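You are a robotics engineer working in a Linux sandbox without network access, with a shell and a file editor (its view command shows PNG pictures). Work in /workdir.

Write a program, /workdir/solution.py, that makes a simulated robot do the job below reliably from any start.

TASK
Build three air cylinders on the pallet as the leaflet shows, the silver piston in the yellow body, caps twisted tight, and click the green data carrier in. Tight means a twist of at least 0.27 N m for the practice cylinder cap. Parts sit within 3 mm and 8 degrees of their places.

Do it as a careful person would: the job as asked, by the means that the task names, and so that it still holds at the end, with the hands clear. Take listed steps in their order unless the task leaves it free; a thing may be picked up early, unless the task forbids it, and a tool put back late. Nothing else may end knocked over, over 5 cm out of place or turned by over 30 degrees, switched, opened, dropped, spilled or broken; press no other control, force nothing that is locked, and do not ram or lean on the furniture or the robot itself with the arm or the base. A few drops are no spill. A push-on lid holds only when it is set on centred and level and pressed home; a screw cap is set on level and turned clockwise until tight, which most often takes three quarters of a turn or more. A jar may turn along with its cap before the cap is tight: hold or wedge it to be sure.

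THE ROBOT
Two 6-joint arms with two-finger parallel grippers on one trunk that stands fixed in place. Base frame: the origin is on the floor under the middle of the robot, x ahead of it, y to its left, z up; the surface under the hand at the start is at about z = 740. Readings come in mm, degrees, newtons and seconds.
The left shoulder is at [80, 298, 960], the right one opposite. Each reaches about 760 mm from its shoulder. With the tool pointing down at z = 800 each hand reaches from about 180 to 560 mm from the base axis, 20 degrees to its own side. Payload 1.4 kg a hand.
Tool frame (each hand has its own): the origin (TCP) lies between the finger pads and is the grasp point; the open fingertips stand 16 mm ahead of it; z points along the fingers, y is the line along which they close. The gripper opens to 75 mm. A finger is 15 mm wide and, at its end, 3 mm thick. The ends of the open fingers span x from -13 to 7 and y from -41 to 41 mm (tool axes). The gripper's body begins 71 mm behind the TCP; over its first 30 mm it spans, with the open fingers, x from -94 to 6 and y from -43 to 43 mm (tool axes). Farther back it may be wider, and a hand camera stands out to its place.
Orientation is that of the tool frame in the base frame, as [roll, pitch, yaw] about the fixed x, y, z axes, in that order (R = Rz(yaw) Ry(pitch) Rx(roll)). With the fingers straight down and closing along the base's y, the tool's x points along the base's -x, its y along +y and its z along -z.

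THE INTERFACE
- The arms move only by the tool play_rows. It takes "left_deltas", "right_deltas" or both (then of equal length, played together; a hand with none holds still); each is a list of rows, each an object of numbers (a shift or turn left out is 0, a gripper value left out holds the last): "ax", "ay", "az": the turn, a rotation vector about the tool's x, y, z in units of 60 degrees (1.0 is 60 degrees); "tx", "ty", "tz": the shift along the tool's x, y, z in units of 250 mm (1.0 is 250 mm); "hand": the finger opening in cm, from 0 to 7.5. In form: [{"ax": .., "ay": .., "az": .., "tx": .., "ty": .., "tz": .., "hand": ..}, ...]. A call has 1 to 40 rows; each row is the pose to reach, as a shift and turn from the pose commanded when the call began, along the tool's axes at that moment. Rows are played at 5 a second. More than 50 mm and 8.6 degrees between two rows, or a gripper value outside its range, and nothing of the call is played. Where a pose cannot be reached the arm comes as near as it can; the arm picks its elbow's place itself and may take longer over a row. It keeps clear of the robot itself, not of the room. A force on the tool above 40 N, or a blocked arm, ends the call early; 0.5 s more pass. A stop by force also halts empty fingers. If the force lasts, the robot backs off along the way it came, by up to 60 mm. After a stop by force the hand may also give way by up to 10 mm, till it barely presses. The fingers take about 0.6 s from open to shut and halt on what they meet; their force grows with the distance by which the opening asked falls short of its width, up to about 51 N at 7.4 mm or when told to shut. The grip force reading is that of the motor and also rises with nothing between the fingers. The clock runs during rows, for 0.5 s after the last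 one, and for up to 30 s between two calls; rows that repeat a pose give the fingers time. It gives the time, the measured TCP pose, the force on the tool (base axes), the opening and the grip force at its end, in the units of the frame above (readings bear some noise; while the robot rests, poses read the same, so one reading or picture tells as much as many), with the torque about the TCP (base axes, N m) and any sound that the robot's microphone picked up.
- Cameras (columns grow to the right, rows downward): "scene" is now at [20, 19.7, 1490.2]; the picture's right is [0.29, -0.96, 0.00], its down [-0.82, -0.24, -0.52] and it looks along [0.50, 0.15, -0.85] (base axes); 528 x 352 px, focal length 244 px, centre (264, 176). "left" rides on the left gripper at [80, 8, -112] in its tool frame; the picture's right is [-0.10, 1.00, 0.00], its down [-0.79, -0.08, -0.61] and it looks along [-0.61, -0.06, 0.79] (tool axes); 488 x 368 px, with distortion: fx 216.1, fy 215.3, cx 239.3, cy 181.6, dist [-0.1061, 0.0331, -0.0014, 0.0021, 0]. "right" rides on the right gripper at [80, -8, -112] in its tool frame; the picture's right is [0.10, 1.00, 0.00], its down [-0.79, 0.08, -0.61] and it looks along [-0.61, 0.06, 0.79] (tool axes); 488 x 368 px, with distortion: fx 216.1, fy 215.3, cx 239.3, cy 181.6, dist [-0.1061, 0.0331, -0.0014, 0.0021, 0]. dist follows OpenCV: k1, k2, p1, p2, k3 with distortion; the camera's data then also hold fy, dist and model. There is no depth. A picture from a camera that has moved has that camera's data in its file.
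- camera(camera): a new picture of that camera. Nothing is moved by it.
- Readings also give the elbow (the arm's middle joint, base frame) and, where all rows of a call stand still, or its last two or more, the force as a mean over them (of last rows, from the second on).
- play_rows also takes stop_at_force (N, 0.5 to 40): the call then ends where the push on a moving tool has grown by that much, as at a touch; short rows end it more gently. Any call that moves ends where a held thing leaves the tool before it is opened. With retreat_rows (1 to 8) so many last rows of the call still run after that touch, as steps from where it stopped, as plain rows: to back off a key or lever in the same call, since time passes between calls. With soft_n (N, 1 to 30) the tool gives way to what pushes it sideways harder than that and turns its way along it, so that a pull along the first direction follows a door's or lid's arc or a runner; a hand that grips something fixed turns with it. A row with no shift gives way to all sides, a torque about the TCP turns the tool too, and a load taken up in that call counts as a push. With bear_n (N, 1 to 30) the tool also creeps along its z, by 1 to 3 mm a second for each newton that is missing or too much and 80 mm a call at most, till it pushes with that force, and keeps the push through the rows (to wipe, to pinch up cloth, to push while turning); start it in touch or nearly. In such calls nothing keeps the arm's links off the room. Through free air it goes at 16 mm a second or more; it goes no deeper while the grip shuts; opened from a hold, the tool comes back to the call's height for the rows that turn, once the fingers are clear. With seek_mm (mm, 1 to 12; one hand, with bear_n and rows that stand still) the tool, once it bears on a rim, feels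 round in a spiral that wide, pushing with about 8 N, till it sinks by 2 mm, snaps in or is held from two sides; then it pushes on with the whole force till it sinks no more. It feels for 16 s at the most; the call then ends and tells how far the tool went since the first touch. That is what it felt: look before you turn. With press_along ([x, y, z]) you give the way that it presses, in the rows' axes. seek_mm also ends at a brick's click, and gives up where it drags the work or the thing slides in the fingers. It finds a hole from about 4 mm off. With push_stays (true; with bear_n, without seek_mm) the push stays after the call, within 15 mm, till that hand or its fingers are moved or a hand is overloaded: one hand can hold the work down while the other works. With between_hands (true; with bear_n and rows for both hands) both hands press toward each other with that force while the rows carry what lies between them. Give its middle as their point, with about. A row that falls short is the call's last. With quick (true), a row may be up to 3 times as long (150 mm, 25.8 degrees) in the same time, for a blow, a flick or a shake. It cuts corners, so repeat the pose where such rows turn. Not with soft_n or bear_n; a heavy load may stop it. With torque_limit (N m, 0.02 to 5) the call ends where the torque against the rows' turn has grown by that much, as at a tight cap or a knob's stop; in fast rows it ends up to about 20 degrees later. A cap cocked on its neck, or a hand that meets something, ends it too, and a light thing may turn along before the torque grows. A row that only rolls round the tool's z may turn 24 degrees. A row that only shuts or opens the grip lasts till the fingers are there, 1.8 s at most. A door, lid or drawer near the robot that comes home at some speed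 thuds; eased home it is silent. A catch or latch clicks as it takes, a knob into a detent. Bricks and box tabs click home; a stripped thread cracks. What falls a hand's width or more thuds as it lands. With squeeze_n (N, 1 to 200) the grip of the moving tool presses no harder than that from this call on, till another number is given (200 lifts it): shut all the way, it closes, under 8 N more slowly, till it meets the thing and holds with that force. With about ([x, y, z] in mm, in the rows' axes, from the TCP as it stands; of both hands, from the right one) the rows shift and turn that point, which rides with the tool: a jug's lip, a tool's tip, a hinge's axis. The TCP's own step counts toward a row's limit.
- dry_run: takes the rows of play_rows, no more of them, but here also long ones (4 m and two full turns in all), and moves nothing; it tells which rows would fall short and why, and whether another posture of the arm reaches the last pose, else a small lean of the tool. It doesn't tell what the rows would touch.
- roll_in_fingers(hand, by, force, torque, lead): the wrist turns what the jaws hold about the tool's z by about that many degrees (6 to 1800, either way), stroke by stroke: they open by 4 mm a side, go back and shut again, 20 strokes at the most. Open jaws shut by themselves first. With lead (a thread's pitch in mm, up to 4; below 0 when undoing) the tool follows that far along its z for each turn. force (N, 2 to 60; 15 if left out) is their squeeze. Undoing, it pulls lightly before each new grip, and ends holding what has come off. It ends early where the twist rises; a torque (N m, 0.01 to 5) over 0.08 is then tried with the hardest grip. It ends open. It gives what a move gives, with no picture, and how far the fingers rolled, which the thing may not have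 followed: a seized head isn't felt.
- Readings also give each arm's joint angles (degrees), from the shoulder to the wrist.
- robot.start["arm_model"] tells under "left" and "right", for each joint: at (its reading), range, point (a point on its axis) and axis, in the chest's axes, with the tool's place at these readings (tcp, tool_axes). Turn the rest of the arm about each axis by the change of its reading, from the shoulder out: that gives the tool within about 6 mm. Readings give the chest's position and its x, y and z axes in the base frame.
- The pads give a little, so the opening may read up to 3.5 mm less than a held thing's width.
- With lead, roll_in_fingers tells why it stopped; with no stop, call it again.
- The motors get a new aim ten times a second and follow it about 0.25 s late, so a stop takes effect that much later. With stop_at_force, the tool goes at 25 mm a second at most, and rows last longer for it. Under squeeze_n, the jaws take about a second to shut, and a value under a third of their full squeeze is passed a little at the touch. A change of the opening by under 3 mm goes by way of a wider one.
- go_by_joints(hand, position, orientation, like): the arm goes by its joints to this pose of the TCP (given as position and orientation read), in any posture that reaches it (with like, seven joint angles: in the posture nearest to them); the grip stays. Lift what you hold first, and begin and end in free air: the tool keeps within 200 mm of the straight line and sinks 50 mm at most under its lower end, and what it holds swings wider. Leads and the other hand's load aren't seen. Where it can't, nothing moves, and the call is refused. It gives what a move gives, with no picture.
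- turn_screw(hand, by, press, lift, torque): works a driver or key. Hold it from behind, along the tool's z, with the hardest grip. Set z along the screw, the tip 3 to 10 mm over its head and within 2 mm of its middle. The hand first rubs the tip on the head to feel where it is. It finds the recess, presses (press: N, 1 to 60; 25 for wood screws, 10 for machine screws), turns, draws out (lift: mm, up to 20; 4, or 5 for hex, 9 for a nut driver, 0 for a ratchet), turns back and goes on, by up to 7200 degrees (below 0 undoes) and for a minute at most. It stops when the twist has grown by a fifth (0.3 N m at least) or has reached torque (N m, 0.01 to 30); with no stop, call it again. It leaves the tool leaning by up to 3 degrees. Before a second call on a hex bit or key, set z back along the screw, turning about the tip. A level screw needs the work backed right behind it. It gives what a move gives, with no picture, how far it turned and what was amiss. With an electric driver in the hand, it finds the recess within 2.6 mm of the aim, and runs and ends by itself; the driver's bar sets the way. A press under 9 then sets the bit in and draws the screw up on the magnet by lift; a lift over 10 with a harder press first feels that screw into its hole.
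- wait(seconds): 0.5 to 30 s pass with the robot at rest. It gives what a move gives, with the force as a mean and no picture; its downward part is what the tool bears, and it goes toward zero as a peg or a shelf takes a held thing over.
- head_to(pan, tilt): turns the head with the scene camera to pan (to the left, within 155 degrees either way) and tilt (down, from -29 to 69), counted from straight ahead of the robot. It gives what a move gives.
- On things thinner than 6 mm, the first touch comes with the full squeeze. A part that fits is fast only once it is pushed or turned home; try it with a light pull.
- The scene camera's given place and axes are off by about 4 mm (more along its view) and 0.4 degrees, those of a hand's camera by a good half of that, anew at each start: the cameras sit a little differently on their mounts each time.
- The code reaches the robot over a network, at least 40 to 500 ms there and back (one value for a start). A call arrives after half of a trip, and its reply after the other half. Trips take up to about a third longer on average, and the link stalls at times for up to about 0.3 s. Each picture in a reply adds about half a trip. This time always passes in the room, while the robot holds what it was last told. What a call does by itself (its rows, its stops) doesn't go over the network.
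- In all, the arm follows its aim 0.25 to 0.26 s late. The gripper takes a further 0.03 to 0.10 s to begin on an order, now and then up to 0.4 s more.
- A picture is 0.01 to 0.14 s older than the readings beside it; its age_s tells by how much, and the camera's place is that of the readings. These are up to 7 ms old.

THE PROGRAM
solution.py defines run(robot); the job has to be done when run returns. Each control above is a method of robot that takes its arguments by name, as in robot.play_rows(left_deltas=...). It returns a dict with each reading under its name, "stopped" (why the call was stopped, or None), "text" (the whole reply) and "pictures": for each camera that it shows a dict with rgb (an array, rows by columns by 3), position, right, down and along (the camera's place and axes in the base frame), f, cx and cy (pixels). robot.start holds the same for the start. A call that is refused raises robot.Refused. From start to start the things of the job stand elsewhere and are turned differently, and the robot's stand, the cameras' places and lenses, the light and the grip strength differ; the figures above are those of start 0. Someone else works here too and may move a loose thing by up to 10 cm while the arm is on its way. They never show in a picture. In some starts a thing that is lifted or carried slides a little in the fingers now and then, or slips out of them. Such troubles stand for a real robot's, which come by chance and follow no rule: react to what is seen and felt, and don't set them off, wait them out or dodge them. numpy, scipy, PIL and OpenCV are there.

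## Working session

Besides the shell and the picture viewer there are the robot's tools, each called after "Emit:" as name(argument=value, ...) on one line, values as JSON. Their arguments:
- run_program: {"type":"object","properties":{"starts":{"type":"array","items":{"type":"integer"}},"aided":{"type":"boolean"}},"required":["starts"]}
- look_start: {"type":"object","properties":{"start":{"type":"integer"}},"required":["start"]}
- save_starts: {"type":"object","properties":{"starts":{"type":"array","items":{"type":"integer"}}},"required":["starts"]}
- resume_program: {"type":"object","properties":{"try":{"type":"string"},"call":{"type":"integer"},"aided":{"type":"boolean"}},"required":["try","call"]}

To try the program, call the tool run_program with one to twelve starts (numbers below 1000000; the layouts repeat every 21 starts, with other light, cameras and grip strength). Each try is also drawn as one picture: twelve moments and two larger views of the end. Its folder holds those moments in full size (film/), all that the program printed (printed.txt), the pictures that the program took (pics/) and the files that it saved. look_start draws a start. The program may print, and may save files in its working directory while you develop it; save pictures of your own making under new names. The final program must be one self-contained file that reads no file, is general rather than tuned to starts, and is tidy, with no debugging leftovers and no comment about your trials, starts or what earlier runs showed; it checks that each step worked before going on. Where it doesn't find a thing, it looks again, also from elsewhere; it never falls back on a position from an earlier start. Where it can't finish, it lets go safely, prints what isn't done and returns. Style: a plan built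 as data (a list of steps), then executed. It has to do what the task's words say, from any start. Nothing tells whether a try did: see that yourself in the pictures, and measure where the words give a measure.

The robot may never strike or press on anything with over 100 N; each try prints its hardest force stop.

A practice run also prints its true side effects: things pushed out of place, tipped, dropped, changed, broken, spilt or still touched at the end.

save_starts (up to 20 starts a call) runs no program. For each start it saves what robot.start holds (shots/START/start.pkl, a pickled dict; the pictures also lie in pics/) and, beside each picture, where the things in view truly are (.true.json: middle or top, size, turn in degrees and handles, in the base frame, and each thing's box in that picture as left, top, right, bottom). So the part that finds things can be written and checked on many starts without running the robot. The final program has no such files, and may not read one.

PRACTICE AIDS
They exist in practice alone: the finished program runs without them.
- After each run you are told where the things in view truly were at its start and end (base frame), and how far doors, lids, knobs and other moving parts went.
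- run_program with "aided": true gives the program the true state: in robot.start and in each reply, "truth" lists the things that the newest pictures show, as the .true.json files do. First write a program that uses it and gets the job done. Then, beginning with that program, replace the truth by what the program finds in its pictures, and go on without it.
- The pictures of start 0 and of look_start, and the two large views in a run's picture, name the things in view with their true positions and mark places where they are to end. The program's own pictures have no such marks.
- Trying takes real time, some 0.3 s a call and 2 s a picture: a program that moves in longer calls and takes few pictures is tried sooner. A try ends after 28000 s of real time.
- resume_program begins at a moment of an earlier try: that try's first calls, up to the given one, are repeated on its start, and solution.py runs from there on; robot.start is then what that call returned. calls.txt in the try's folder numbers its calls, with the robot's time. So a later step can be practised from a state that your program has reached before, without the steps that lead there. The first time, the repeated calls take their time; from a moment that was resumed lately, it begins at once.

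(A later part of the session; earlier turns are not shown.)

```bash
cd /workdir && cat src/d_things.py; cat dev/drop.py dev/trace.py; cat tools/build.py
```

```text
# ---------------------------------------------------------------- the things

@dataclass
class Plate:
    """A flat carrier with round pockets (x, y, radius) and pegs (x, y); its origin lies on the table."""
    half: tuple
    top: float
    pockets: list
    lip: float
    colour: np.ndarray = field(default_factory=lambda: EITHER)
    base: tuple = None
    label: tuple = None
    pegs: tuple = ()

    def edges(self, eye):
        parts = [ring(np.array([x, y, self.lip]), r, int(10 + 1.1 * r), 1, GREY) for x, y, r in self.pockets]
        for out in np.array([(1.0, 0, 0), (-1, 0, 0), (0, 1, 0), (0, -1, 0)]):
            def side(half, height, toward, colour):
                middle, run = out * (*half, 0) + height * UP, np.cross(UP, out) * (half[0] - 11, half[1] - 11, 0)
                return stroke(middle - run, middle + run, int(norm(run) / 4), toward, colour)
            facing = eye @ out > abs(out[:2]) @ self.half + 15
            parts.append(side(self.half, self.top, -out, GREY if facing else self.colour))
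            if facing and self.base:
                parts += [side(self.base, 4.2, -UP, GREY)]
        if self.label:
            x0, x1, y0, y1 = self.label
            corners = np.array([(x0, y0, self.top), (x1, y0, self.top), (x1, y1, self.top), (x0, y1, self.top)])
            for a, b in zip(corners, np.roll(corners, -1, 0)):
                gap = 1.5 * unit(b - a)
                parts.append(stroke(a + gap, b - gap, int(norm(b - a) / 4) + 1, np.cross(UP, b - a), GREY))
        return Edges.join(parts)

    def gap(self, points):
        """About how far points lie outside the shape."""
        z = points[..., 2]
        gaps = [np.maximum((abs(points[..., :2]) - self.half).max(-1), z - self.top)]
        return np.min(gaps + [np.maximum(norm(points[..., :2] - peg) - PEG_RADIUS, z - PEG_TOP) for peg in self.pegs], axis=0)

    @property
    def hull(self):
        return np.array([np.r_[np.multiply(half, (x, y)), z] for x in (-1, 1) for y in (-1, 1)
                         for half, z in ((self.base or self.half, 0), (self.half, self.top))])


@dataclass
class Leaflet:
    """A folded card that stands on its foot line and leans back toward its y axis."""
    half: float = 210.0
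    back: float = 134.0
    depth: float = 195.0
    top: float = 265.0
    lip: float = 0.0

    def edges(self, eye):
        corners = np.array([(-self.half, 0, 0), (self.half, 0, 0), (self.half, self.back, self.top), (-self.half, self.back, self.top)])
        return Edges.join([stroke(a, b, 50, corners.mean(0) - (a + b) / 2, GREY)
                           for a, b in zip(corners, np.roll(corners, -1, 0))])

    def gap(self, points):
        x, y, z = np.moveaxis(points, -1, 0)
        face = (z * self.back - y * self.top) / np.hypot(self.back, self.top)
        return np.max([abs(x) - self.half, face, y - self.depth, z - self.top], axis=0)

    @property
    def hull(self):
        return np.array([(x, y, z) for x in (-self.half, self.half) for y, z in ((0, 0), (self.depth, 0), (self.back, self.top))])


@dataclass
class Round:
    """A part about its z axis. It fills tubes (inner radius, outer radius, foot, top); it shows the outlines of
    drums (radius, foot, top, colour) and marks (radius, height, outward, colour). The fingers take it where it
    is width across, with their tips at the height hold."""
    tubes: list
    drums: list
    marks: list
    width: float
    hold: float

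    def edges(self, eye):
        parts = [ring(z * UP, r, int(12 + 1.3 * r), outward, colour) for r, z, outward, colour in self.marks]
        toward = unit(eye * [1, 1, 0])
        for r, foot, top, colour in self.drums:
            for z, sign in ((top, -1), (foot, 1))[:1 if foot is None else 2]:
                rim = ring(z * UP, r, int(14 + 1.5 * r), -1, colour)
                parts.append(rim[(eye[2] - z) * sign * ((rim.points - eye) * rim.sides).sum(1) > 0])
            foot = top / 2 if foot is None else foot
            near = r / max(norm(eye[:2]), r + 1)
            if top - foot > 6 and norm(eye[:2]) > 0.3 * abs(eye[2] - top) + r:
                for sign in (1, -1):
                    out = toward * near + sign * np.cross(UP, toward) * np.sqrt(1 - near ** 2)
                    parts.append(stroke(r * out + (foot + 1) * UP, r * out + (top - 1) * UP, int((top - foot) / 3), -out, colour))
        edges = Edges.join(parts)
        rays = edges.points[:, None] + unit(eye - edges.points)[:, None] * np.arange(2.0, 60, 1.5)[:, None]
        return edges[(self.gap(rays) > -0.6).all(1)]

    def gap(self, points):
        r, z = norm(points[..., :2]), points[..., 2]
        return np.min([np.max([(inner or -99) - r, r - outer, foot - z, z - top], axis=0)
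                       for inner, outer, foot, top in self.tubes], axis=0)

    @property
    def radius(self):
        return max(tube[1] for tube in self.tubes)

    @property
    def slim(self):
        return self.radius < 12

    @property
    def top(self):
        return max(tube[3] for tube in self.tubes)

    @property
    def hull(self):
        return np.vstack([ring(z * UP, outer, 12, 1, GREY).points for _, outer, *heights in self.tubes for z in heights])


class Fingers:
    """The outline of a hand's fingers, which shows how its camera sits."""

    def __init__(self, arm):
        self.holder, self.shape = arm, self

    def local_pose(self):
        return np.zeros(3), np.eye(3), np.zeros((6, len(self.holder.belief.mean)))

    def edges(self, eye):
        lines = [((-7.4, 0, 13), (-41.1, 0, -37), 14, (-1, 0, 0.6)), ((7, 2.7, 12), (8, 3.7, 2), 4, (0, 1, 0)),
                 ((9, 4.2, -10), (10, 13.05, -36), 10, (0, 1, 0)), ((10, 16, -42), (11, 20.7, -58), 8, (0, 1, 0)),
                 ((4.5, 0.5, 17.6), (4.5, 2.5, 17.6), 2, (0.3, 0, 1))]
        gap = np.array([0, self.holder.width / 2, 0])
        return Edges.join([stroke((a + gap) * flip, (b + gap) * flip, count, side * flip, GREY)
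                           for a, b, count, side in lines for flip in np.array([(1, 1, 1), (1, -1, 1)])])


class Thing:
    """A thing and its believed pose: in the base frame, or in that of the tool that holds it."""

    def __init__(self, belief, name):
        self.belief, self.name = belief, name
        self.holder, self.seat, self.axes, self.known = None, None, np.eye(3), False
        self.sightings, self.looks, self.handled = 0.0, 0.0, False
        belief.put(self, np.zeros(6), np.zeros(6))

    @property
    def shape(self):
        return SHAPES[self.name]

    def put(self, place, axes, sigma):
        self.axes, self.known = axes, True
        self.belief.put(self, np.r_[place, 0, 0, 0], sigma)

    def local_pose(self):
        values = self.belief[self]
        return values[:3].copy(), rot(values[3:]) @ self.axes, self.belief.slopes({self: np.eye(6)})

    def pose(self, with_slopes=False):
        if self.holder is None and not with_slopes:
            values = self.belief[self]
            return values[:3].copy(), rot(values[3:]) @ self.axes
        place, axes, slopes = self.local_pose()
        if self.holder:
            origin, frame, tool_slopes = self.holder.true_pose(with_slopes=True)
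            slopes = turned(frame, slopes) + carried(tool_slopes, frame @ place)
            place, axes = origin + frame @ place, frame @ axes
        return (place, axes, slopes) if with_slopes else (place, axes)

    def hand_to(self, holder):
        """From now on the thing rides with this arm's tool, or stays in the room if that is None."""
        place, axes, slopes = self.pose(with_slopes=True)
        if holder:
            origin, frame, tool_slopes = holder.true_pose(with_slopes=True)
            slopes = turned(frame.T, slopes - carried(tool_slopes, place - origin))
            place, axes = (place - origin) @ frame, frame.T @ axes
        if self.holder:
            self.holder.held = None
        if holder:
            holder.held, self.seat, self.handled = self, None, True
        self.holder, self.axes = holder, axes
        self.belief.derive(self, np.r_[place, 0, 0, 0], slopes)

    @property
    def sure(self):
        return self.handled or self.sightings > 1.2 or not isinstance(self.shape, Round)

    def middle(self):
        place, axes = self.pose()
        return place + axes[:, 2] * self.shape.top / 2

    def gap(self, points):
        place, axes = self.pose()
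        return self.shape.gap((points - place) @ axes)


def body(colour, bore):
    return Round([(20, 24, 0, 30), (bore, 14.3, 0, 27), (0, 24, 0, 4)], [(23.8, 0.9, 29.65, colour)],
                 [(20.35, 29.65, 1, GREY), (14.3, 26.35, -1, GREY), (bore + 0.1, 26.2, 1, GREY)], 47, 14)


def piston(colour, radius, foot, marks):
    return Round([(0, radius, 0, 4), (0, 4.5, 4, 27)], [(radius, foot, 4.3, colour), (4.4, None, 26.5, colour)], marks, 8.3, 15)


def cylinder(colour):
    """A body with its cap on."""
    return Round([(0, 24, 0, 35)], [(23.8, 0.9, 29.65, colour), (23.55, 30.8, 34.5, BLUE)], [(5.5, 34.7, 1, EITHER)], 47, 20)


RED, YELLOW, BLUE, GREEN, BLACK = np.array([(1, -0.5, -0.5), (0.5, 0.5, -1), (-0.7, -0.2, 0.9), (-0.6, 1, -0.4), (-1, 0, 0)])
PEG_RADIUS, PEG_TOP = 14.0, 26.0
SHAPES = {
    "leaflet": Leaflet(),
    "pallet": Plate((105.3, 55.25), 28.1, [(x, 14, 25.07) for x in (-74.1, 0, 74.1)] + [(0, -38, 6.44)], 27.1,
                    base=(108.55, 59.05), label=(27.05, 73.3, -46.8, -33.05)),
    "piston board": Plate((100.1, 80.1), 14, [(x, y, r) for x in (-76, 0, 76) for y, r in ((-50, 12.6), (0, 11.3))]
                          + [(0, 50, 6.7)], 13.5, GREY),
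    "shell board": Plate((110, 80.1), 14, [(x, -42.2, 25.5) for x in (-76, 0, 76)], 13.35, pegs=[(x, 42) for x in (-76, 0, 76)]),
    "red body": body(RED, 12), "yellow body": body(YELLOW, 11), "white body": body(EITHER, 12),
    "red cylinder": cylinder(RED), "yellow cylinder": cylinder(YELLOW), "white cylinder": cylinder(EITHER),
    "black piston": piston(BLACK, 11, 0.3, []), "silver piston": piston(EITHER, 9.9, 4.3, [(2.35, 27.5, 1, GREY)]),
    "spring": Round([(0, 10, 0, 20)], [(9.6, 0.1, 20.1, EITHER)], [], 19, 11),
    "cap": Round([(5.5, 24, 8, 12), (15, 19.5, 0, 8)], [(23.55, 7.8, 11.5, BLUE)], [(5.5, 11.7, 1, EITHER)], 47, 5),
    "carrier": Round([(0, 9.5, 5.5, 20), (0, 6, 0, 5.5)], [(9.5, 5, 18.9, GREEN - 0.6 * GREY)],
                     [(6.3, 19.8, -1, GREY), (4.4, 19.8, 1, GREY)], 19, 12),
}


def visible_edges(view, thing, place, axes, others):
    """The thing's edges that nothing hides from the camera."""
    edges = thing.shape.edges(-place @ axes)
    if isinstance(thing, Fingers):
        return edges
    eye, sight, _ = view.pose()
    points = (edges.points @ axes.T + place) @ sight.T + eye
    rays = points[:, None] + unit(eye - points)[:, None] * np.r_[3:30:3.0, 30:130:6.0][:, None]
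    clear = np.ones(len(points), bool)
    for other in others:
        if other is not thing and other.known and other.sure:
            clear &= (other.gap(rays) > (1.5 if isinstance(other.shape, Round) else 0.0)).all(1)
    return edges[clear]


def match(view, thing, others=()):
    """The best fit of a thing to the picture near where it is believed; None if too little shows."""
    place, axes, slopes = view.relative(thing)
    if place[2] < 20:
        return None
    spread = view.belief.spread(slopes)
    edges = visible_edges(view, thing, place, axes, others)
    if len(edges.points) < 12:
        return None
    fits = [refine(view, edges, place, axes, spread, twist) for twist in scatter(view, edges, place, axes, spread, 4)]
    best = max(fits, key=lambda fit: fit.evidence)
    edges = visible_edges(view, thing, place + best.twist[:3], rot(best.twist[3:]) @ axes, others)
    if len(edges.points) < 12:
        return None
    best = refine(view, edges, place, axes, spread, best.twist, (2.5, 2))
    return best if best.count >= 12 else None


def adopt(view, thing, fit):
    """Takes a fit into the belief."""
    belief, (place, axes, slopes) = view.belief, view.relative(thing)
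    before, soften = belief.mean.copy(), np.linalg.inv(np.eye(6) + fit.information * FIT_DOUBT ** 2)
    information, pull = soften @ fit.information, soften @ fit.pull
    for _ in range(3 if norm(fit.twist[3:]) > DEG else 1):
        now, turn, slopes = view.relative(thing)
        linear = np.r_[now - place, turn_of(turn @ axes.T)] - slopes @ (belief.mean - before)
        blend = belief.cov @ slopes.T @ np.linalg.inv(np.eye(6) + information @ belief.spread(slopes))
        belief.mean = before + blend @ (pull - information @ linear)
    belief.cov -= blend @ information @ slopes @ belief.cov
    belief.cov = (belief.cov + belief.cov.T) / 2


PLAN=[("look_around",),("set_body","red"),("set_body","yellow"),("drop_in","black piston","red"),("drop_in","silver piston","yellow"),("drop_in","spring","red"),("set_cap","red"),("tighten","red"),("click_carrier",)]
TODO={'red body','black piston','silver piston','spring','red cylinder','carrier'}
def fumble(h,arm,lean):
    part=arm.held; TODO.discard(part.name); h.rise(arm)
    if lean:
        pl,ax=arm.true_pose(arm.q); arm.go(pl+10*UP,ax@rot([0,lean*DEG,0]))
    say('FUMBLE',part.name,part.middle()); arm.grip(75); arm.grip(0); raise Trouble('test drop')
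_ct=Hands.carry_to
def ct(h,p,s):
    if p.name in TODO: fumble(h,p.holder,20)
    return _ct(h,p,s)
Hands.carry_to=ct
_see=Hands.see
def see(h,arm,thing,at_load=True):
    if thing.name in TODO and 'cylinder' in thing.name and thing.holder: fumble(h,thing.holder,0)
    return _see(h,arm,thing,at_load)
Hands.see=see
_co=Job.carry_out
def co(j,*a):
    if not _co(j,*a): print('FAILED',*a); j.clear_away()
    return True
Job.carry_out=co
import pickle, time, traceback, functools, sys
np.set_printoptions(legacy='1.25',precision=1,suppress=True,linewidth=220)
NM={'practice pallet':'pallet','cylinder shell board':'shell board','piston and spring board':'piston board','practice cylinder cap':'cap','data carrier':'carrier','practice spring':'spring'}
def short(n): return NM.get(n,n.replace('practice ','').replace('cylinder ',''))
class Logged:
    def __init__(s,robot,save=False):
        s.r=robot; s.start=robot.start; s.Refused=robot.Refused; s.log=[('start',{},robot.start)]; s.truth=[]; s.save=save
    def __getattr__(s,name):
        def call(**kw):
            try: r=getattr(s.r,name)(**kw)
            except s.Refused as e:
                s.log.append((name,kw,('refused',str(e)))); print('  #%d REFUSED'%len(s.log),e); raise
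            s.log.append((name,kw,dict(r,text='',pictures={k:dict(p,rgb=None) for k,p in r.get('pictures',{}).items()})))
            if name=='camera': s.truth=r.get('truth',[])
            if 'short' in r.get('text','') or 'near' in r.get('text',''): print('  #%d TEXT'%(len(s.log)-1),r['text'][:200].replace('\n',' | '))
            if r.get('heard'): print('  #%d heard'%(len(s.log)-1),r['heard'])
            return r
        return call
G={}
_print=print
TF=open('trace.txt','w')
def print(*a,**k):
    if k: return _print(*a,**k)
    _print(*a,file=TF,flush=True)
    if not str(a[0]).lstrip().startswith('#') or 'REPLAY' in globals(): _print(*a)
def say(*a): print('  #%d'%(len(G['L'].log)-1),*a)
def true_of(th):
    T=G['L'].truth; n=th.name.replace('cylinder','body'); c=[t for t in T if short(t['name'])==n]
    if not c: return 'no truth'
    m=th.pose()[0]+th.pose()[1][:,2]*(15 if 'cyl' in th.name else th.shape.top/2); t=min(c,key=lambda t:norm(t['centre']-m))
    return 'true %s z%s tilt %s yaw %s est-true %s'%(t['centre'][:2],t['foot_top_z'],t['tilt'],t['yaw'],m-t['centre'])
def wrapm(cls,name,before=None,after=None):
    f=getattr(cls,name)
    @functools.wraps(f)
    def g(*a,**k):
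        if before: before(*a,**k)
        r=f(*a,**k)
        if after: after(r,*a,**k)
        return r
    setattr(cls,name,g)
def W_(w): return '%s yaw%+.0f tilt%.0f c%.1f'%(w.arm.name[0],wrap(w.yaw)/DEG,w.tilt/DEG,w.cost)+('' if w.through else ' ASIDE')
_match=match
def match(view,thing,others=()):
    G['fit']=f=_match(view,thing,others); return f
def fit_(): f=G['fit']; return 'none' if f is None else 'q%.2f n%d s%.0f %s'%(f.quality,f.count,f.surprise,f.twist[:3])
def tr_(r,w,v,th,*a):
    G.setdefault('q',[]).append((len(G['L'].log)-1,th.name,bool(th.holder),r,fit_()))
    if not r: say('NOT tracked',th.name,'held' if th.holder else '',fit_(),true_of(th) if hasattr(th.shape,'hold') else '')
wrapm(World,'track',after=tr_)
wrapm(World,'find_fixture',lambda w,v,th:G.update(was=th.pose()[0]),lambda r,w,v,th:say('find_fixture',th.name,th.known,th.pose()[0]) if th.name!='leaflet' and norm(th.pose()[0]-G['was'])>5 else 0)
wrapm(Hands,'take',lambda h,p,w,*a:say('take',p.name,p.middle(),W_(w),'lean %.0f'%(lean_of(p.pose()[1][:,2])/DEG)),lambda r,h,p,w,*a:say('  held',p.local_pose()[0],'w',w.arm.width,fit_(),true_of(p)))
wrapm(Hands,'set_aside',after=lambda r,h,p:say('set aside',p.name,p.middle()))
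wrapm(Hands,'carry_to',after=lambda r,h,p,s:say('carry_to',p.holder.name,'yaw %.0f tilt %.0f'%(r/DEG,upright_tilt(p.local_pose()[1][:,2])/DEG)))
wrapm(Hands,'lead_in',lambda h,p,s:G.update(seat=s),lambda r,h,p,s:G.update(seat=None))
def err_(th):
    n=th.name.replace('cylinder','body'); c=[t for t in G['L'].truth if short(t['name'])==n]
    m=th.pose()[0]+th.pose()[1][:,2]*(15 if 'cyl' in th.name else th.shape.top/2)
    return min((m-t['centre'] for t in c),key=norm,default=np.full(3,np.nan))
def sk0(a,*r,**k):
    if G.get('seat') and a.held: G['from']=a.held.pose()[0]-G['seat'].place(G['seat'].rim); G['err']=err_(a.held)-err_(G['seat'].host)
def sk1(r,a,*x,**k):
    if G.get('seat') and a.held:
        s=G['seat']; o=s.outward(a); F=np.array([o,np.cross(UP,o),UP]); d=a.dip(a.held.local_pose()[0])[1]
        say('  sink',a.held.name,'at rim',(F@(G['from']+d*G['from'][2]))[:2],'from %.1f to'%G['from'][2],F@(a.held.pose()[0]-s.place(s.rim)),*(() if k.get('extra') else ('err',F@G['err'])))
wrapm(Arm,'sink',sk0,sk1)
wrapm(Arm,'grip',after=lambda r,a,o,s=200:say('  pinch',a.width) if s==6 else 0)
_cs=Hands.check_seated
def cs(h,a,p,s):
    try: _cs(h,a,p,s)
    finally: say('  seated',true_of(p))
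Hands.check_seated=cs
_ib=in_bore
def in_bore(v,h,n):
    def tr(f,ev,arg):
        if ev=='return' and f.f_code.co_name=='in_bore': G['bore']=f.f_locals['rod'],f.f_locals['beside']
    sys.setprofile(tr); r=_ib(v,h,n); sys.setprofile(None); pl,ax,_=v.relative(h); eye=-pl@ax
    say('  bore',h.name,n,r,'rod %.2f %.2f beside %.2f el %.0f'%(G['bore'][0][0],G['bore'][0][2],G['bore'][1][2],np.arctan2(eye[2]-28,norm(eye[:2]))/DEG)); return r
def th_(r,w,v,p):
    d=p.local_pose()[0]-G['before']
    if norm(d)>1.5: say('  SLID',p.name,d,fit_(),true_of(p))
wrapm(World,'track_held',lambda w,v,p:G.update(before=p.local_pose()[0]),th_)
wrapm(Hands,'survey',after=lambda r,h:say('survey',[(p.name,tuple(p.middle()[:2].round().astype(int).tolist()),round(float(p.sightings),1))+(() if stands(p.pose()[1]) else ('LYING',)) for p in h.world.loose()]))
wrapm(Job,'hand_over',after=lambda r,j,a,c:say('handed over',c.local_pose()[0],c.holder.width))
wrapm(Job,'from_above',after=lambda r,j,a,c,*k:say('from above',(a.at(TIP)-c.pose()[0])@c.pose()[1],a.width,true_of(c)))
def fo_(r,a,*x,**k):
    if G.get('twist') is not None: G['twist'].append('%.2f'%(a.moment@G['axis']))
wrapm(Arm,'follow',after=fo_)
wrapm(Job,'twist',lambda j,a,c:G.update(twist=[],axis=c.pose()[1][:,2]),lambda r,j,a,c:(say('twist',*G['twist'],'w',a.width,'free %.0f'%(r[0]/DEG),r[1]),G.update(twist=None)))
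for n in {s[0] for s in PLAN}: wrapm(Job,n,lambda j,*a,n=n:print('#%d'%(len(G['L'].log)-1),n,*a,'cpu %.0f'%time.process_time()))
_n=Arm.nudge
def nudge(a,step,way):
    q0=a.q.copy(); ov=a.overrun.copy(); fr=sys._getframe(1).f_locals
    _n(a,step,way)
    G.setdefault('nud',[]).append(dict(i=len(G['L'].log)-1,arm=a.name,q=q0,step=step,way=way,got=a.q-q0,ov=ov,lag=a.lag.copy(),aim=a.aim-a.q,misses=fr['misses'],attempt=fr['attempt'],across=fr['across']))
Arm.nudge=nudge
_run=run
def run(robot):
    G['L']=L=Logged(robot); t=time.process_time()
    try: _run(L)
    except Exception: print(traceback.format_exc())
    finally:
        pickle.dump(L.log,open('log.pkl','wb')); pickle.dump(G.get('q'),open('q.pkl','wb')); pickle.dump(G.get('nud'),open('nud.pkl','wb')); print('calls',len(L.log),'pictures',sum(l[0]=='camera' for l in L.log),'cpu',round(time.process_time()-t))
import sys,glob
src=''.join(open(f).read() for f in sorted(glob.glob('/workdir/src/*.py')))
for extra in sys.argv[1:]:
    src+='\n'+open('/workdir/dev/'+extra+'.py').read()
open('/workdir/solution.py','w').write(src)
compile(src,'solution.py','exec')
```

```bash
cd /workdir && cat src/e_find.py src/c_view.py
```

```text
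# ---------------------------------------------------------------- finding things

AREA = (201, 780), (-520, 740)
# Hue, its spread and the least saturation of the coloured parts.
HUES = {"red body": (0, 20, 0.42), "yellow body": (47, 22, 0.42), "carrier": (135, 40, 0.27), "cap": (213, 25, 0.42)}
LYING = [np.array([np.cos(yaw), np.sin(yaw), 0]) for yaw in np.arange(0, 360, 15) * DEG]
DROOP = 0.26 * UP
# The ways in which the bare metal parts may rest, and how much speaks for each beforehand.
POSTURES = ([("silver piston", UP, 0.03), ("spring", UP, 0.0)] + [("spring", axis, -0.01) for axis in LYING[:12]]
            + [("silver piston", unit(axis - DROOP), -0.04) for axis in LYING[::2]])
COILS = Edges.join([ring(z * UP, 9.2, 14, 1, EITHER) for z in np.linspace(0.7, 19.3, 9)])


def outline(view, thing, points=None):
    """A mask of the pixels that a thing, or a convex set of its points, covers."""
    place, axes, _ = view.relative(thing)
    points = (thing.shape.hull if points is None else points) @ axes.T + place
    points = (points[:, None] + (points - points[:, None]) * np.linspace(0, 0.5, 6)[:, None, None, None]).reshape(-1, 3)
    points = points[(points[:, 2] > 10) & (norm(points[:, :2]) < 2 * points[:, 2])]
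    mask = np.zeros(view.hidden.shape, np.uint8)
    if len(points):
        cv2.fillConvexPoly(mask, cv2.convexHull(np.int32(view.pixels(points) * 16)), 1, shift=4)
    return mask


def widened(mask, pixels):
    return cv2.dilate(mask, cv2.getStructuringElement(cv2.MORPH_ELLIPSE, (2 * pixels + 1,) * 2))


def from_above(view, height, step, covered):
    """A grid of places on a level plane over the table, their pixels, and which of them show."""
    grid = np.stack(np.meshgrid(*(np.arange(*span, step) for span in AREA), [TABLE + height], indexing="ij"), -1)[:, :, 0]
    pixels = view.project(grid)
    return grid, pixels, sample(view.hidden + covered, pixels) < 0.1


def likely_poses(view, shape, covered, count=6, step=3.0):
    """Places and axes at which the level edges of a big thing agree best with the picture."""
    grid, pixels, shows = from_above(view, shape.lip, step, covered)
    image = cv2.GaussianBlur(sample(view.image, pixels), (0, 0), 0.8)
    slope = (np.gradient(image, axis=0) + 1j * np.gradient(image, axis=1)) * shows[..., None]
    fields = slope.mean(2) / (abs(slope.mean(2)) + 0.01), (slope ** 2).mean(2) / ((abs(slope) ** 2).mean(2) + 1e-4)
    size = 256, 512
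    spectra = [np.fft.fft2(cv2.GaussianBlur(f.real, (0, 0), 0.7) + 1j * cv2.GaussianBlur(f.imag, (0, 0), 0.7), size)
               for f in fields]
    edges = shape.edges(1e4 * UP)
    edges = edges[abs(edges.points[:, 2] - shape.lip) < 3]
    signed, peaks = edges.colours.any(1), []
    for yaw in np.arange(0, 360, 3) * DEG:
        points, normals = ((v[:, 0] + 1j * v[:, 1]) * np.exp(1j * yaw) for v in (edges.points, edges.sides))
        total = 0
        for spectrum, weights in zip(spectra, (normals * signed, normals ** 2 * ~signed)):
            pattern = np.zeros(size, complex)
            np.add.at(pattern, (np.rint(points.real / step).astype(int), np.rint(points.imag / step).astype(int)), weights)
            total = total + spectrum * np.fft.fft2(pattern).conj()
        merit = np.fft.ifft2(total).real[:grid.shape[0], :grid.shape[1]]
        peaks.append((merit.max(), grid.reshape(-1, 3)[merit.argmax()] - shape.lip * UP, yaw))
    poses = []
    for _, place, yaw in sorted(peaks, key=lambda peak: -peak[0]):
        if all(norm(place - other) > 15 or abs(wrap(yaw - turn)) > 10 * DEG for other, turn in poses):
            poses.append((place, yaw))
    return [(place, rot(UP * yaw)) for place, yaw in poses[:count]]


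def facing_caps(view, shape, place, axes):
    """A board's axes or their reverse, whichever has more caps on the pegs; caps look like pockets from above."""
    def caps_on(frame):
        flanges = np.array([np.r_[peg, PEG_TOP + 8] for peg in getattr(shape, "pegs", ())]).reshape(-1, 3) + [0, 13, 0]
        return len(flanges) and (sample(view.image, view.project(flanges @ frame.T + place)) @ BLUE > 0.3).sum()
    return max(axes, axes @ rot(UP * np.pi), key=caps_on)


def grain(right, down):
    """Three channels that tell how strongly edges run and in which direction, whichever side is the brighter."""
    size = np.hypot(right, down) + 1e-6
    return np.stack([(right ** 2 - down ** 2) / size, 2 * right * down / size, size / 2], -1).astype(np.float32)


def expected_grain(name, axes, distance, reach):
    """The grain of a bare metal part that lies straight ahead of a camera, at one pixel a millimetre."""
    place = distance * UP - axes[:, 2] * SHAPES[name].top / 2
    edges = COILS if name == "spring" else SHAPES[name].edges(-place @ axes)
    points = (edges.points + np.linspace(-1.6, 1.6, 5)[:, None, None] * edges.tangents) @ axes.T + place
    points = points[..., :2] * distance / points[..., 2:]
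    columns, rows = np.clip(np.rint(points[1:] + points[:-1]) // 2 + reach, 0, 2 * reach).astype(int).T
    right, down = np.diff(points, axis=0).T
    image = np.zeros((2 * reach + 1, 2 * reach + 1, 3), np.float32)
    np.add.at(image, (rows, columns), grain(-down, right))
    image = cv2.GaussianBlur(image, (0, 0), 1.3)
    return image / (norm(image) + 0.08 * norm(image).max())[..., None]


class Spotter:
    """Looks for parts in those pixels of a picture that nothing else accounts for."""
    STEP = 1.5

    def __init__(self, view, covered, busy):
        self.view, self.known = view, covered | busy
        self.grid, self.pixels, self.shows = from_above(view, 12, self.STEP, covered)
        self.shows &= norm(self.grid - view.pose()[0]) < 430
        self.hue, self.saturation, self.value = np.moveaxis(cv2.cvtColor(view.image, cv2.COLOR_RGB2HSV), -1, 0)
        light = np.log(view.image.mean(2) + 0.03)
        coloured, dark = (self.saturation > 0.45) & (self.value > 0.2) | (view.hidden > 0), light < -1.1
        self.no_metal = widened(cv2.morphologyEx(np.uint8(coloured | dark), cv2.MORPH_OPEN, np.ones((6, 6))), 3)
        self.detail = sample(cv2.GaussianBlur(abs(light - cv2.GaussianBlur(light, (0, 0), 2)), (0, 0), 1), self.pixels)
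        self.plain, self.grey = self.shows & ~self.under(busy), ~self.under(widened(np.uint8(coloured), 4))
        self.pale = self.grey & ~self.under(widened(np.uint8(dark), 4))
        light, weight = sample(light, self.pixels), np.float32(self.plain)
        around = cv2.GaussianBlur(light * weight, (0, 0), 25) / (cv2.GaussianBlur(weight, (0, 0), 25) + 1e-4)
        self.light = light - (cv2.medianBlur(np.uint8(np.clip(np.where(self.plain, light, around) * 150 + 160, 0, 255)), 41) - 160.0) / 150

    def under(self, mask):
        return sample(mask, self.pixels) > 0

    def account_for(self, mask):
        free, self.known = ~self.under(mask), self.known | mask
        self.shows, self.plain, self.grey = self.shows & free, self.plain & free, self.grey & free

    def mean(self, values, radius, where):
        disc = cv2.getStructuringElement(cv2.MORPH_ELLIPSE, (2 * int(radius / self.STEP) + 1,) * 2).astype(np.float32)
        total, count = (cv2.filter2D(np.float32(v), -1, disc / disc.sum()) for v in (values * where, where))
        return total / (count + 0.15) * (count > 0.5)

    def merit(self, name):
        """A map that passes 1 where such a part may be."""
        if name in HUES:
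            middle, spread, least = HUES[name]
            coloured = (abs((self.hue - middle + 180) % 360 - 180) < spread) & (self.saturation > least) & (self.value > 0.2)
            return self.mean(self.under(np.uint8(coloured)), SHAPES[name].radius, self.shows) / 0.35
        if name == "black piston":
            return self.mean(np.maximum(-self.light, 0), 11, self.plain) / 0.55
        if name == "white body":
            return self.mean(np.minimum(self.detail, 0.07) * self.grey, 24, self.shows) / 0.031
        if "cylinder" in name:
            return self.merit(name.replace("cylinder", "body")) + self.merit("cap")
        detail, where = np.minimum(self.detail, 0.09), self.plain & self.pale
        return (self.mean(detail, 11, where) - 0.5 * self.mean(detail, 24, where)) / 0.023

    def spots(self, name):
        """The pixels at which such a part may be, with their merits."""
        merit = cv2.GaussianBlur(self.merit(name), (0, 0), 1.5)
        while merit.max() > 1:
            at = np.unravel_index(merit.argmax(), merit.shape)
            if self.shows[at]:
                yield self.pixels[at], merit[at]
            merit[norm(self.grid - self.grid[at]) < 2 * SHAPES[name].radius + 8] = 0

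    def likenesses(self, middle, reach=20, search=16):
        """How well the picture's grain near a place agrees with each of the POSTURES, and at which pixels."""
        view, (eye, sight, _), half = self.view, self.view.pose(), reach + search
        frame = turn_between(sight[:, 2], unit(middle - eye)) @ sight
        pixels = view.project(middle + np.mgrid[-half:half + 1, -half:half + 1].T @ frame[:, :2].T)
        light = np.log(sample(view.image, pixels).mean(2) + 0.03)
        free = np.float32(sample(view.hidden + self.no_metal + cv2.erode(self.known, np.ones((7, 7))), pixels) == 0)
        seen = grain(*np.gradient(light - cv2.GaussianBlur(light, (0, 0), 1))[::-1])
        seen *= (free / (norm(seen) + 0.055))[..., None]
        disc = cv2.getStructuringElement(cv2.MORPH_ELLIPSE, (2 * reach + 1,) * 2).astype(np.float32)
        energy, merits, places = cv2.matchTemplate(norm(seen) ** 2 + 0.0004, disc, cv2.TM_CCORR), [], []
        for name, axis, bias in POSTURES:
            expected = expected_grain(name, frame.T @ turn_between(UP, axis), norm(middle - eye), reach)
            shown = cv2.matchTemplate(0.9 * free + 0.1, norm(expected) ** 2, cv2.TM_CCORR)
            merit = cv2.matchTemplate(seen, expected, cv2.TM_CCORR) / np.sqrt(energy * shown)
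            merits.append(merit.max() + bias)
            places.append(pixels[reach:-reach, reach:-reach].reshape(-1, 2)[merit.argmax()])
        return np.array(merits), places


def in_bore(view, host, name):
    """Whether the colours in a body's bore are those of a piston's rod, or of a spring beside the rod."""
    def colour(points):
        return sample(view.image, view.pixels(np.array(points) @ axes.T + place)).mean(0)

    place, axes, _ = view.relative(host)
    near = 4.5 * unit(-place @ axes * [1, 1, 0])
    rod, beside = (colour([near + z * UP + y * np.cross(UP, unit(near)) for z in (25, 26.5, 28) for y in across])
                   / colour(ring(26.5 * UP, 13, 24, 1, GREY).points).max() for across in ((-2, 0, 2), (-8, 8)))
    if name == "spring":
        return beside[2] > (0.44 if host.name == "white body" else 0.15)
    return rod[0] < 0.17 if name == "black piston" else rod[2] > 0.1
# ---------------------------------------------------------------- pictures

GREY = np.ones(3) / 3
EITHER = np.zeros(3)
FIT_DOUBT = np.r_[0.25, 0.25, 0.5, [0.2 * DEG] * 3]
# A finger as x, thickness and z in the tool's axes.
FINGER = np.array([(6, 0, 17), (-6, 0, 17), (6, 3, 17), (-6, 3, 17), (9, 4, -5), (-20, 4, -5), (11, 15, -40),
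                   (-45, 15, -40), (12, 0, -66), (-62, 0, -62), (12, 22, -64), (-62, 22, -62)], float)


def camera_pose(picture):
    return np.array(picture["position"], float), rot(turn_of(np.array([picture[k] for k in ("right", "down", "along")]).T))


def sample(image, pixels):
    """The image's values at pixel places of any shape."""
    flat = pixels.reshape(-1, 2).astype(np.float32)
    flat = np.pad(flat, ((0, -len(flat) % 512), (0, 0))).reshape(-1, 512, 2)
    values = cv2.remap(image, flat, None, cv2.INTER_LINEAR, borderMode=cv2.BORDER_REPLICATE)
    return values.reshape((-1,) + image.shape[2:])[:pixels.size // 2].reshape(pixels.shape[:-1] + image.shape[2:])


class View:
    """A picture with its camera, which is the scene's or rides on an arm."""

    def __init__(self, picture, belief, arm=None):
        self.rgb, self.belief, self.arm = np.asarray(picture["rgb"]), belief, arm
        self.given = camera_pose(picture)
        self.focal = np.array([picture["f"], picture.get("fy", picture["f"])])
        self.centre, self.dist = np.array([picture["cx"], picture["cy"]]), np.array(picture.get("dist", np.zeros(5)))
        self.hidden = np.ones(self.rgb.shape[:2], np.float32)
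        self.hidden[3:-3, 3:-3] = 0
        if arm:
            self.hide_gripper()
        image = cv2.GaussianBlur(self.rgb.astype(np.float32), (0, 0), 0.7)
        self.image = image / np.float32(self.table_colour(image))
        self.slopes = {}

    def table_colour(self, image):
        """The commonest pale grey of the picture, which stands for white."""
        pixels = image[self.hidden == 0][::7]
        pixels = pixels[(pixels.min(1) > 0.7 * pixels.max(1)) & (pixels.mean(1) > 45)]
        return np.median(pixels, axis=0) if len(pixels) > 50 else np.full(3, 128.0)

    def hide_gripper(self):
        mask = np.zeros(self.hidden.shape, np.uint8)
        eye, sight, _ = self.pose(self.arm)
        for side in (1, -1):
            pixels = self.pixels((FINGER * [1, side, 1] + [0, side * self.arm.width / 2, 0] - eye) @ sight)
            cv2.fillConvexPoly(mask, cv2.convexHull(np.int32(pixels.round())), 1)
        cv2.fillConvexPoly(mask, np.int32([(88, 240), (402, 240), (350, 368), (135, 368)]), 1)
        self.hidden = np.maximum(self.hidden, cv2.dilate(mask, np.ones((7, 7), np.uint8)))

    def pose(self, holder=None):
        """The camera's place, axes and their slopes: in the base frame, or in that of its own tool."""
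        if self.arm is None:
            error = self.belief["scene"]
            return self.given[0] + error[:3], rot(error[3:]) @ self.given[1], self.belief.slopes({"scene": np.eye(6)})
        error, slopes = self.belief[self.arm.name, "mount"], self.belief.slopes({(self.arm.name, "mount"): np.eye(6)})
        eye, sight = self.arm.mount[0] + error[:3], rot(error[3:]) @ self.arm.mount[1]
        if holder is self.arm:
            return eye, sight, slopes
        place, axes, tool_slopes = self.arm.true_pose(with_slopes=True)
        return place + axes @ eye, axes @ sight, carried(tool_slopes, axes @ eye) + turned(axes, slopes)

    def pixels(self, points):
        """Where points given in the camera's axes fall in the picture."""
        depth = np.maximum(points[..., 2], 1)
        x, y = np.clip(points[..., 0] / depth, -2, 2), np.clip(points[..., 1] / depth, -2, 2)
        k1, k2, p1, p2, k3 = self.dist.tolist()
        r2 = x * x + y * y
        scale = 1 + r2 * (k1 + r2 * (k2 + r2 * k3))
        return self.centre + self.focal * np.stack([x * scale + 2 * p1 * x * y + p2 * (r2 + 2 * x * x),
                                                    y * scale + p1 * (r2 + 2 * y * y) + 2 * p2 * x * y], -1)

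    def project(self, points):
        eye, sight, _ = self.pose()
        return self.pixels((np.asarray(points, float) - eye) @ sight)

    def ray(self, pixel):
        """The direction in which a pixel looks."""
        point = np.r_[(pixel - self.centre) / self.focal, 1]
        for _ in range(8):
            point[:2] += (pixel - self.pixels(point)) / self.focal
        return self.pose()[1] @ unit(point)

    def relative(self, thing):
        """A thing's place and axes in the camera's axes, and their slopes."""
        own = thing.holder is not None and thing.holder is self.arm
        eye, sight, camera_slopes = self.pose(thing.holder if own else None)
        place, axes, slopes = thing.local_pose() if own else thing.pose(with_slopes=True)
        return (place - eye) @ sight, sight.T @ axes, turned(sight.T, slopes - carried(camera_slopes, place - eye))

    def gradient(self, blur):
        if blur not in self.slopes:
            image = cv2.GaussianBlur(self.image, (0, 0), blur)
            self.slopes[blur] = [cv2.Sobel(image, -1, *order) * (blur + 0.7) / 8 for order in ((1, 0), (0, 1))]
        return self.slopes[blur]


@dataclass
class Edges:
    """Points on a thing's edges, in its own axes. The picture's value along colour rises toward side."""
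    points: np.ndarray
    tangents: np.ndarray
    sides: np.ndarray
    colours: np.ndarray

    @staticmethod
    def join(parts):
        return Edges(*(np.vstack([getattr(part, key) for part in parts]) for key in Edges.__annotations__))

    def __getitem__(self, which):
        return Edges(*(getattr(self, key)[which] for key in Edges.__annotations__))

    def in_picture(self, view, place, axes):
        """The points' pixels, and the edges' directions and normals there."""
        pixels, ahead, aside = (view.pixels((self.points + 0.3 * way) @ axes.T + place)
                                for way in (0, self.tangents, self.sides))
        along = unit(ahead - pixels)
        normals = along[:, ::-1] * [-1, 1]
        return pixels, along, normals * np.where(((aside - pixels) * normals).sum(1) < 0, -1, 1)[:, None]


def ring(centre, radius, count, outward, colour):
    angles = np.arange(count) * 2 * np.pi / count
    out = np.c_[np.cos(angles), np.sin(angles), 0 * angles]
    return Edges(centre + radius * out, np.cross(UP, out), outward * out, np.tile(colour, (count, 1)))


def stroke(a, b, count, side, colour):
    a, b = np.array(a, float), np.array(b, float)
    return Edges(a + (b - a) * ((np.arange(count) + 0.5) / count)[:, None],
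                 *(np.tile(v, (count, 1)) for v in (unit(b - a), unit(side), colour)))


def strength(change, colours):
    """How strongly a change of colour speaks for an edge of the expected kind."""
    return np.where(colours.any(-1), (change * colours).sum(-1), norm(change) / np.sqrt(3))


def find_edges(view, edges, place, axes, reach):
    """For each point the nearest clear edge across it: its pixel, the normal and a weight."""
    pixels, along, normals = edges.in_picture(view, place, axes)
    steps = np.arange(-reach - 1, reach + 1.01, 0.5)
    grid = (pixels[:, None, None] + steps[:, None, None] * normals[:, None, None]
            + np.array([-1, 0, 1])[:, None] * along[:, None, None])
    values = sample(view.image, grid).mean(2)
    rise, steps = strength(values[:, 2:] - values[:, :-2], edges.colours[:, None]), steps[2:-2]
    before, here, after = rise[:, :-2], rise[:, 1:-1], rise[:, 2:]
    merit = (here >= before) * (here > after) * np.sqrt(np.maximum(here, 0)) * np.exp(-0.8 * (steps / reach) ** 2)
    best = np.arange(len(pixels)), merit.argmax(1)
    offset = steps[best[1]] + 0.25 * (before - after)[best] / np.minimum((before - 2 * here + after)[best], -1e-6)
    found = pixels + normals * np.where(merit[best] > 0, offset, 0)[:, None]
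    return found, normals, np.clip((here[best] - 0.005) / 0.025, 0, 1) * (merit[best] > 0)


def scatter(view, edges, place, axes, spread, count):
    """A few promising twists of a thing, picked from many that its spread allows."""
    edges = edges[::max(1, len(edges.points) // 60)]
    pixels, along, normals = (v.astype(np.float32) for v in edges.in_picture(view, place, axes))
    values, vectors = np.linalg.eigh(spread)
    root, arms = vectors * np.sqrt(np.maximum(values, 0)), edges.points @ axes.T
    _, sizes, ways = np.linalg.svd(pixel_slopes(view, arms, place).reshape(-1, 6) @ root / np.sqrt(len(pixels)), False)
    if sizes[0] < 0.8:
        return [np.zeros(6)]
    random, colours = np.random.default_rng(0), edges.colours.astype(np.float32)

    def best_of(draws, blur, count):
        twists = draws @ ways @ root.T
        spots = view.pixels(np.float32(arms @ rot(twists[:, 3:]).transpose(0, 2, 1) + place + twists[:, None, :3]))
        dx, dy = (sample(image, spots) for image in view.gradient(blur))
        across = strength(dx * normals[:, :1] + dy * normals[:, 1:], colours)
        lengthwise = norm(dx * along[:, :1] + dy * along[:, 1:]) / np.sqrt(3)
        merit = ((across - lengthwise) / (abs(across) + lengthwise + 0.02) * (1 - sample(view.hidden, spots))).mean(1)
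        merit -= 0.002 * (draws ** 2).sum(1)
        picks = []
        for _ in range(count):
            picks.append(draws[merit.argmax()])
            merit[norm((draws - picks[-1]) * sizes) < 3.5] = -9
        return np.array(picks)

    number = int(np.clip(np.prod(np.maximum(sizes * 3.5, 1)), 150, 6000))
    picks = best_of(np.r_[[np.zeros(6)], random.uniform(-3.5, 3.5, (number, 6)) * np.clip(sizes / 1.5, 0, 1) ** 2],
                    1.8 if number > 1500 else 1.0, 3 * count)
    nearby = picks[:, None] + random.normal(size=(min(number // 8, 120), 6)) * np.minimum(1.5 / (sizes + 1e-9), 1)
    return best_of(np.r_[picks, nearby.reshape(-1, 6)], 1.0, count) @ ways @ root.T


def pixel_slopes(view, arms, place):
    """How the pixels of points (arms from place, in the camera's axes) move with a twist about place."""
    base = view.pixels(arms + place)
    by_shift = np.stack([view.pixels(arms + place + 0.01 * step) - base for step in np.eye(3)], -1) / 0.01
    return np.concatenate([by_shift, np.cross(arms[:, None], by_shift)], -1)


@dataclass
class Match:
    """A thing fitted to a picture: the twist from where it was believed, and how good the fit is."""
    twist: np.ndarray
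    information: np.ndarray
    pull: np.ndarray
    quality: float
    count: int
    surprise: float

    @property
    def evidence(self):
        return self.quality * np.sqrt(self.count) * (1 - 0.003 * self.surprise)


def refine(view, edges, place, axes, spread, twist, reaches=(4, 3, 2, 2)):
    """Fits the edges to the picture, starting from a twist and held by the spread."""
    prior = np.linalg.inv(spread + np.diag([1e-4] * 3 + [1e-9] * 3))
    for reach in reaches:
        now = place + twist[:3], rot(twist[3:]) @ axes
        found, normals, weights = find_edges(view, edges, *now, reach)
        seen = sample(view.hidden, found) < 0.1
        arms = edges.points @ now[1].T
        slopes = np.einsum("ni,nij->nj", normals, pixel_slopes(view, arms, now[0]))
        target = ((found - view.pixels(arms + now[0])) * normals).sum(1) + slopes @ twist
        for _ in range(4):
            miss = target - slopes @ twist
            trust = seen * weights / (1 + (miss / (0.3 * reach)) ** 2) / (0.5 + seen.sum() / 200)
            information, pull = slopes.T @ (slopes * trust[:, None]), slopes.T @ (trust * target)
            twist = np.linalg.solve(information + prior, pull)
    agreement = weights * np.exp(-0.5 * ((target - slopes @ twist) / 0.8) ** 2)
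    return Match(twist, information, pull, agreement[seen].sum() / (seen.sum() + 3), seen.sum(), twist @ prior @ twist)
```

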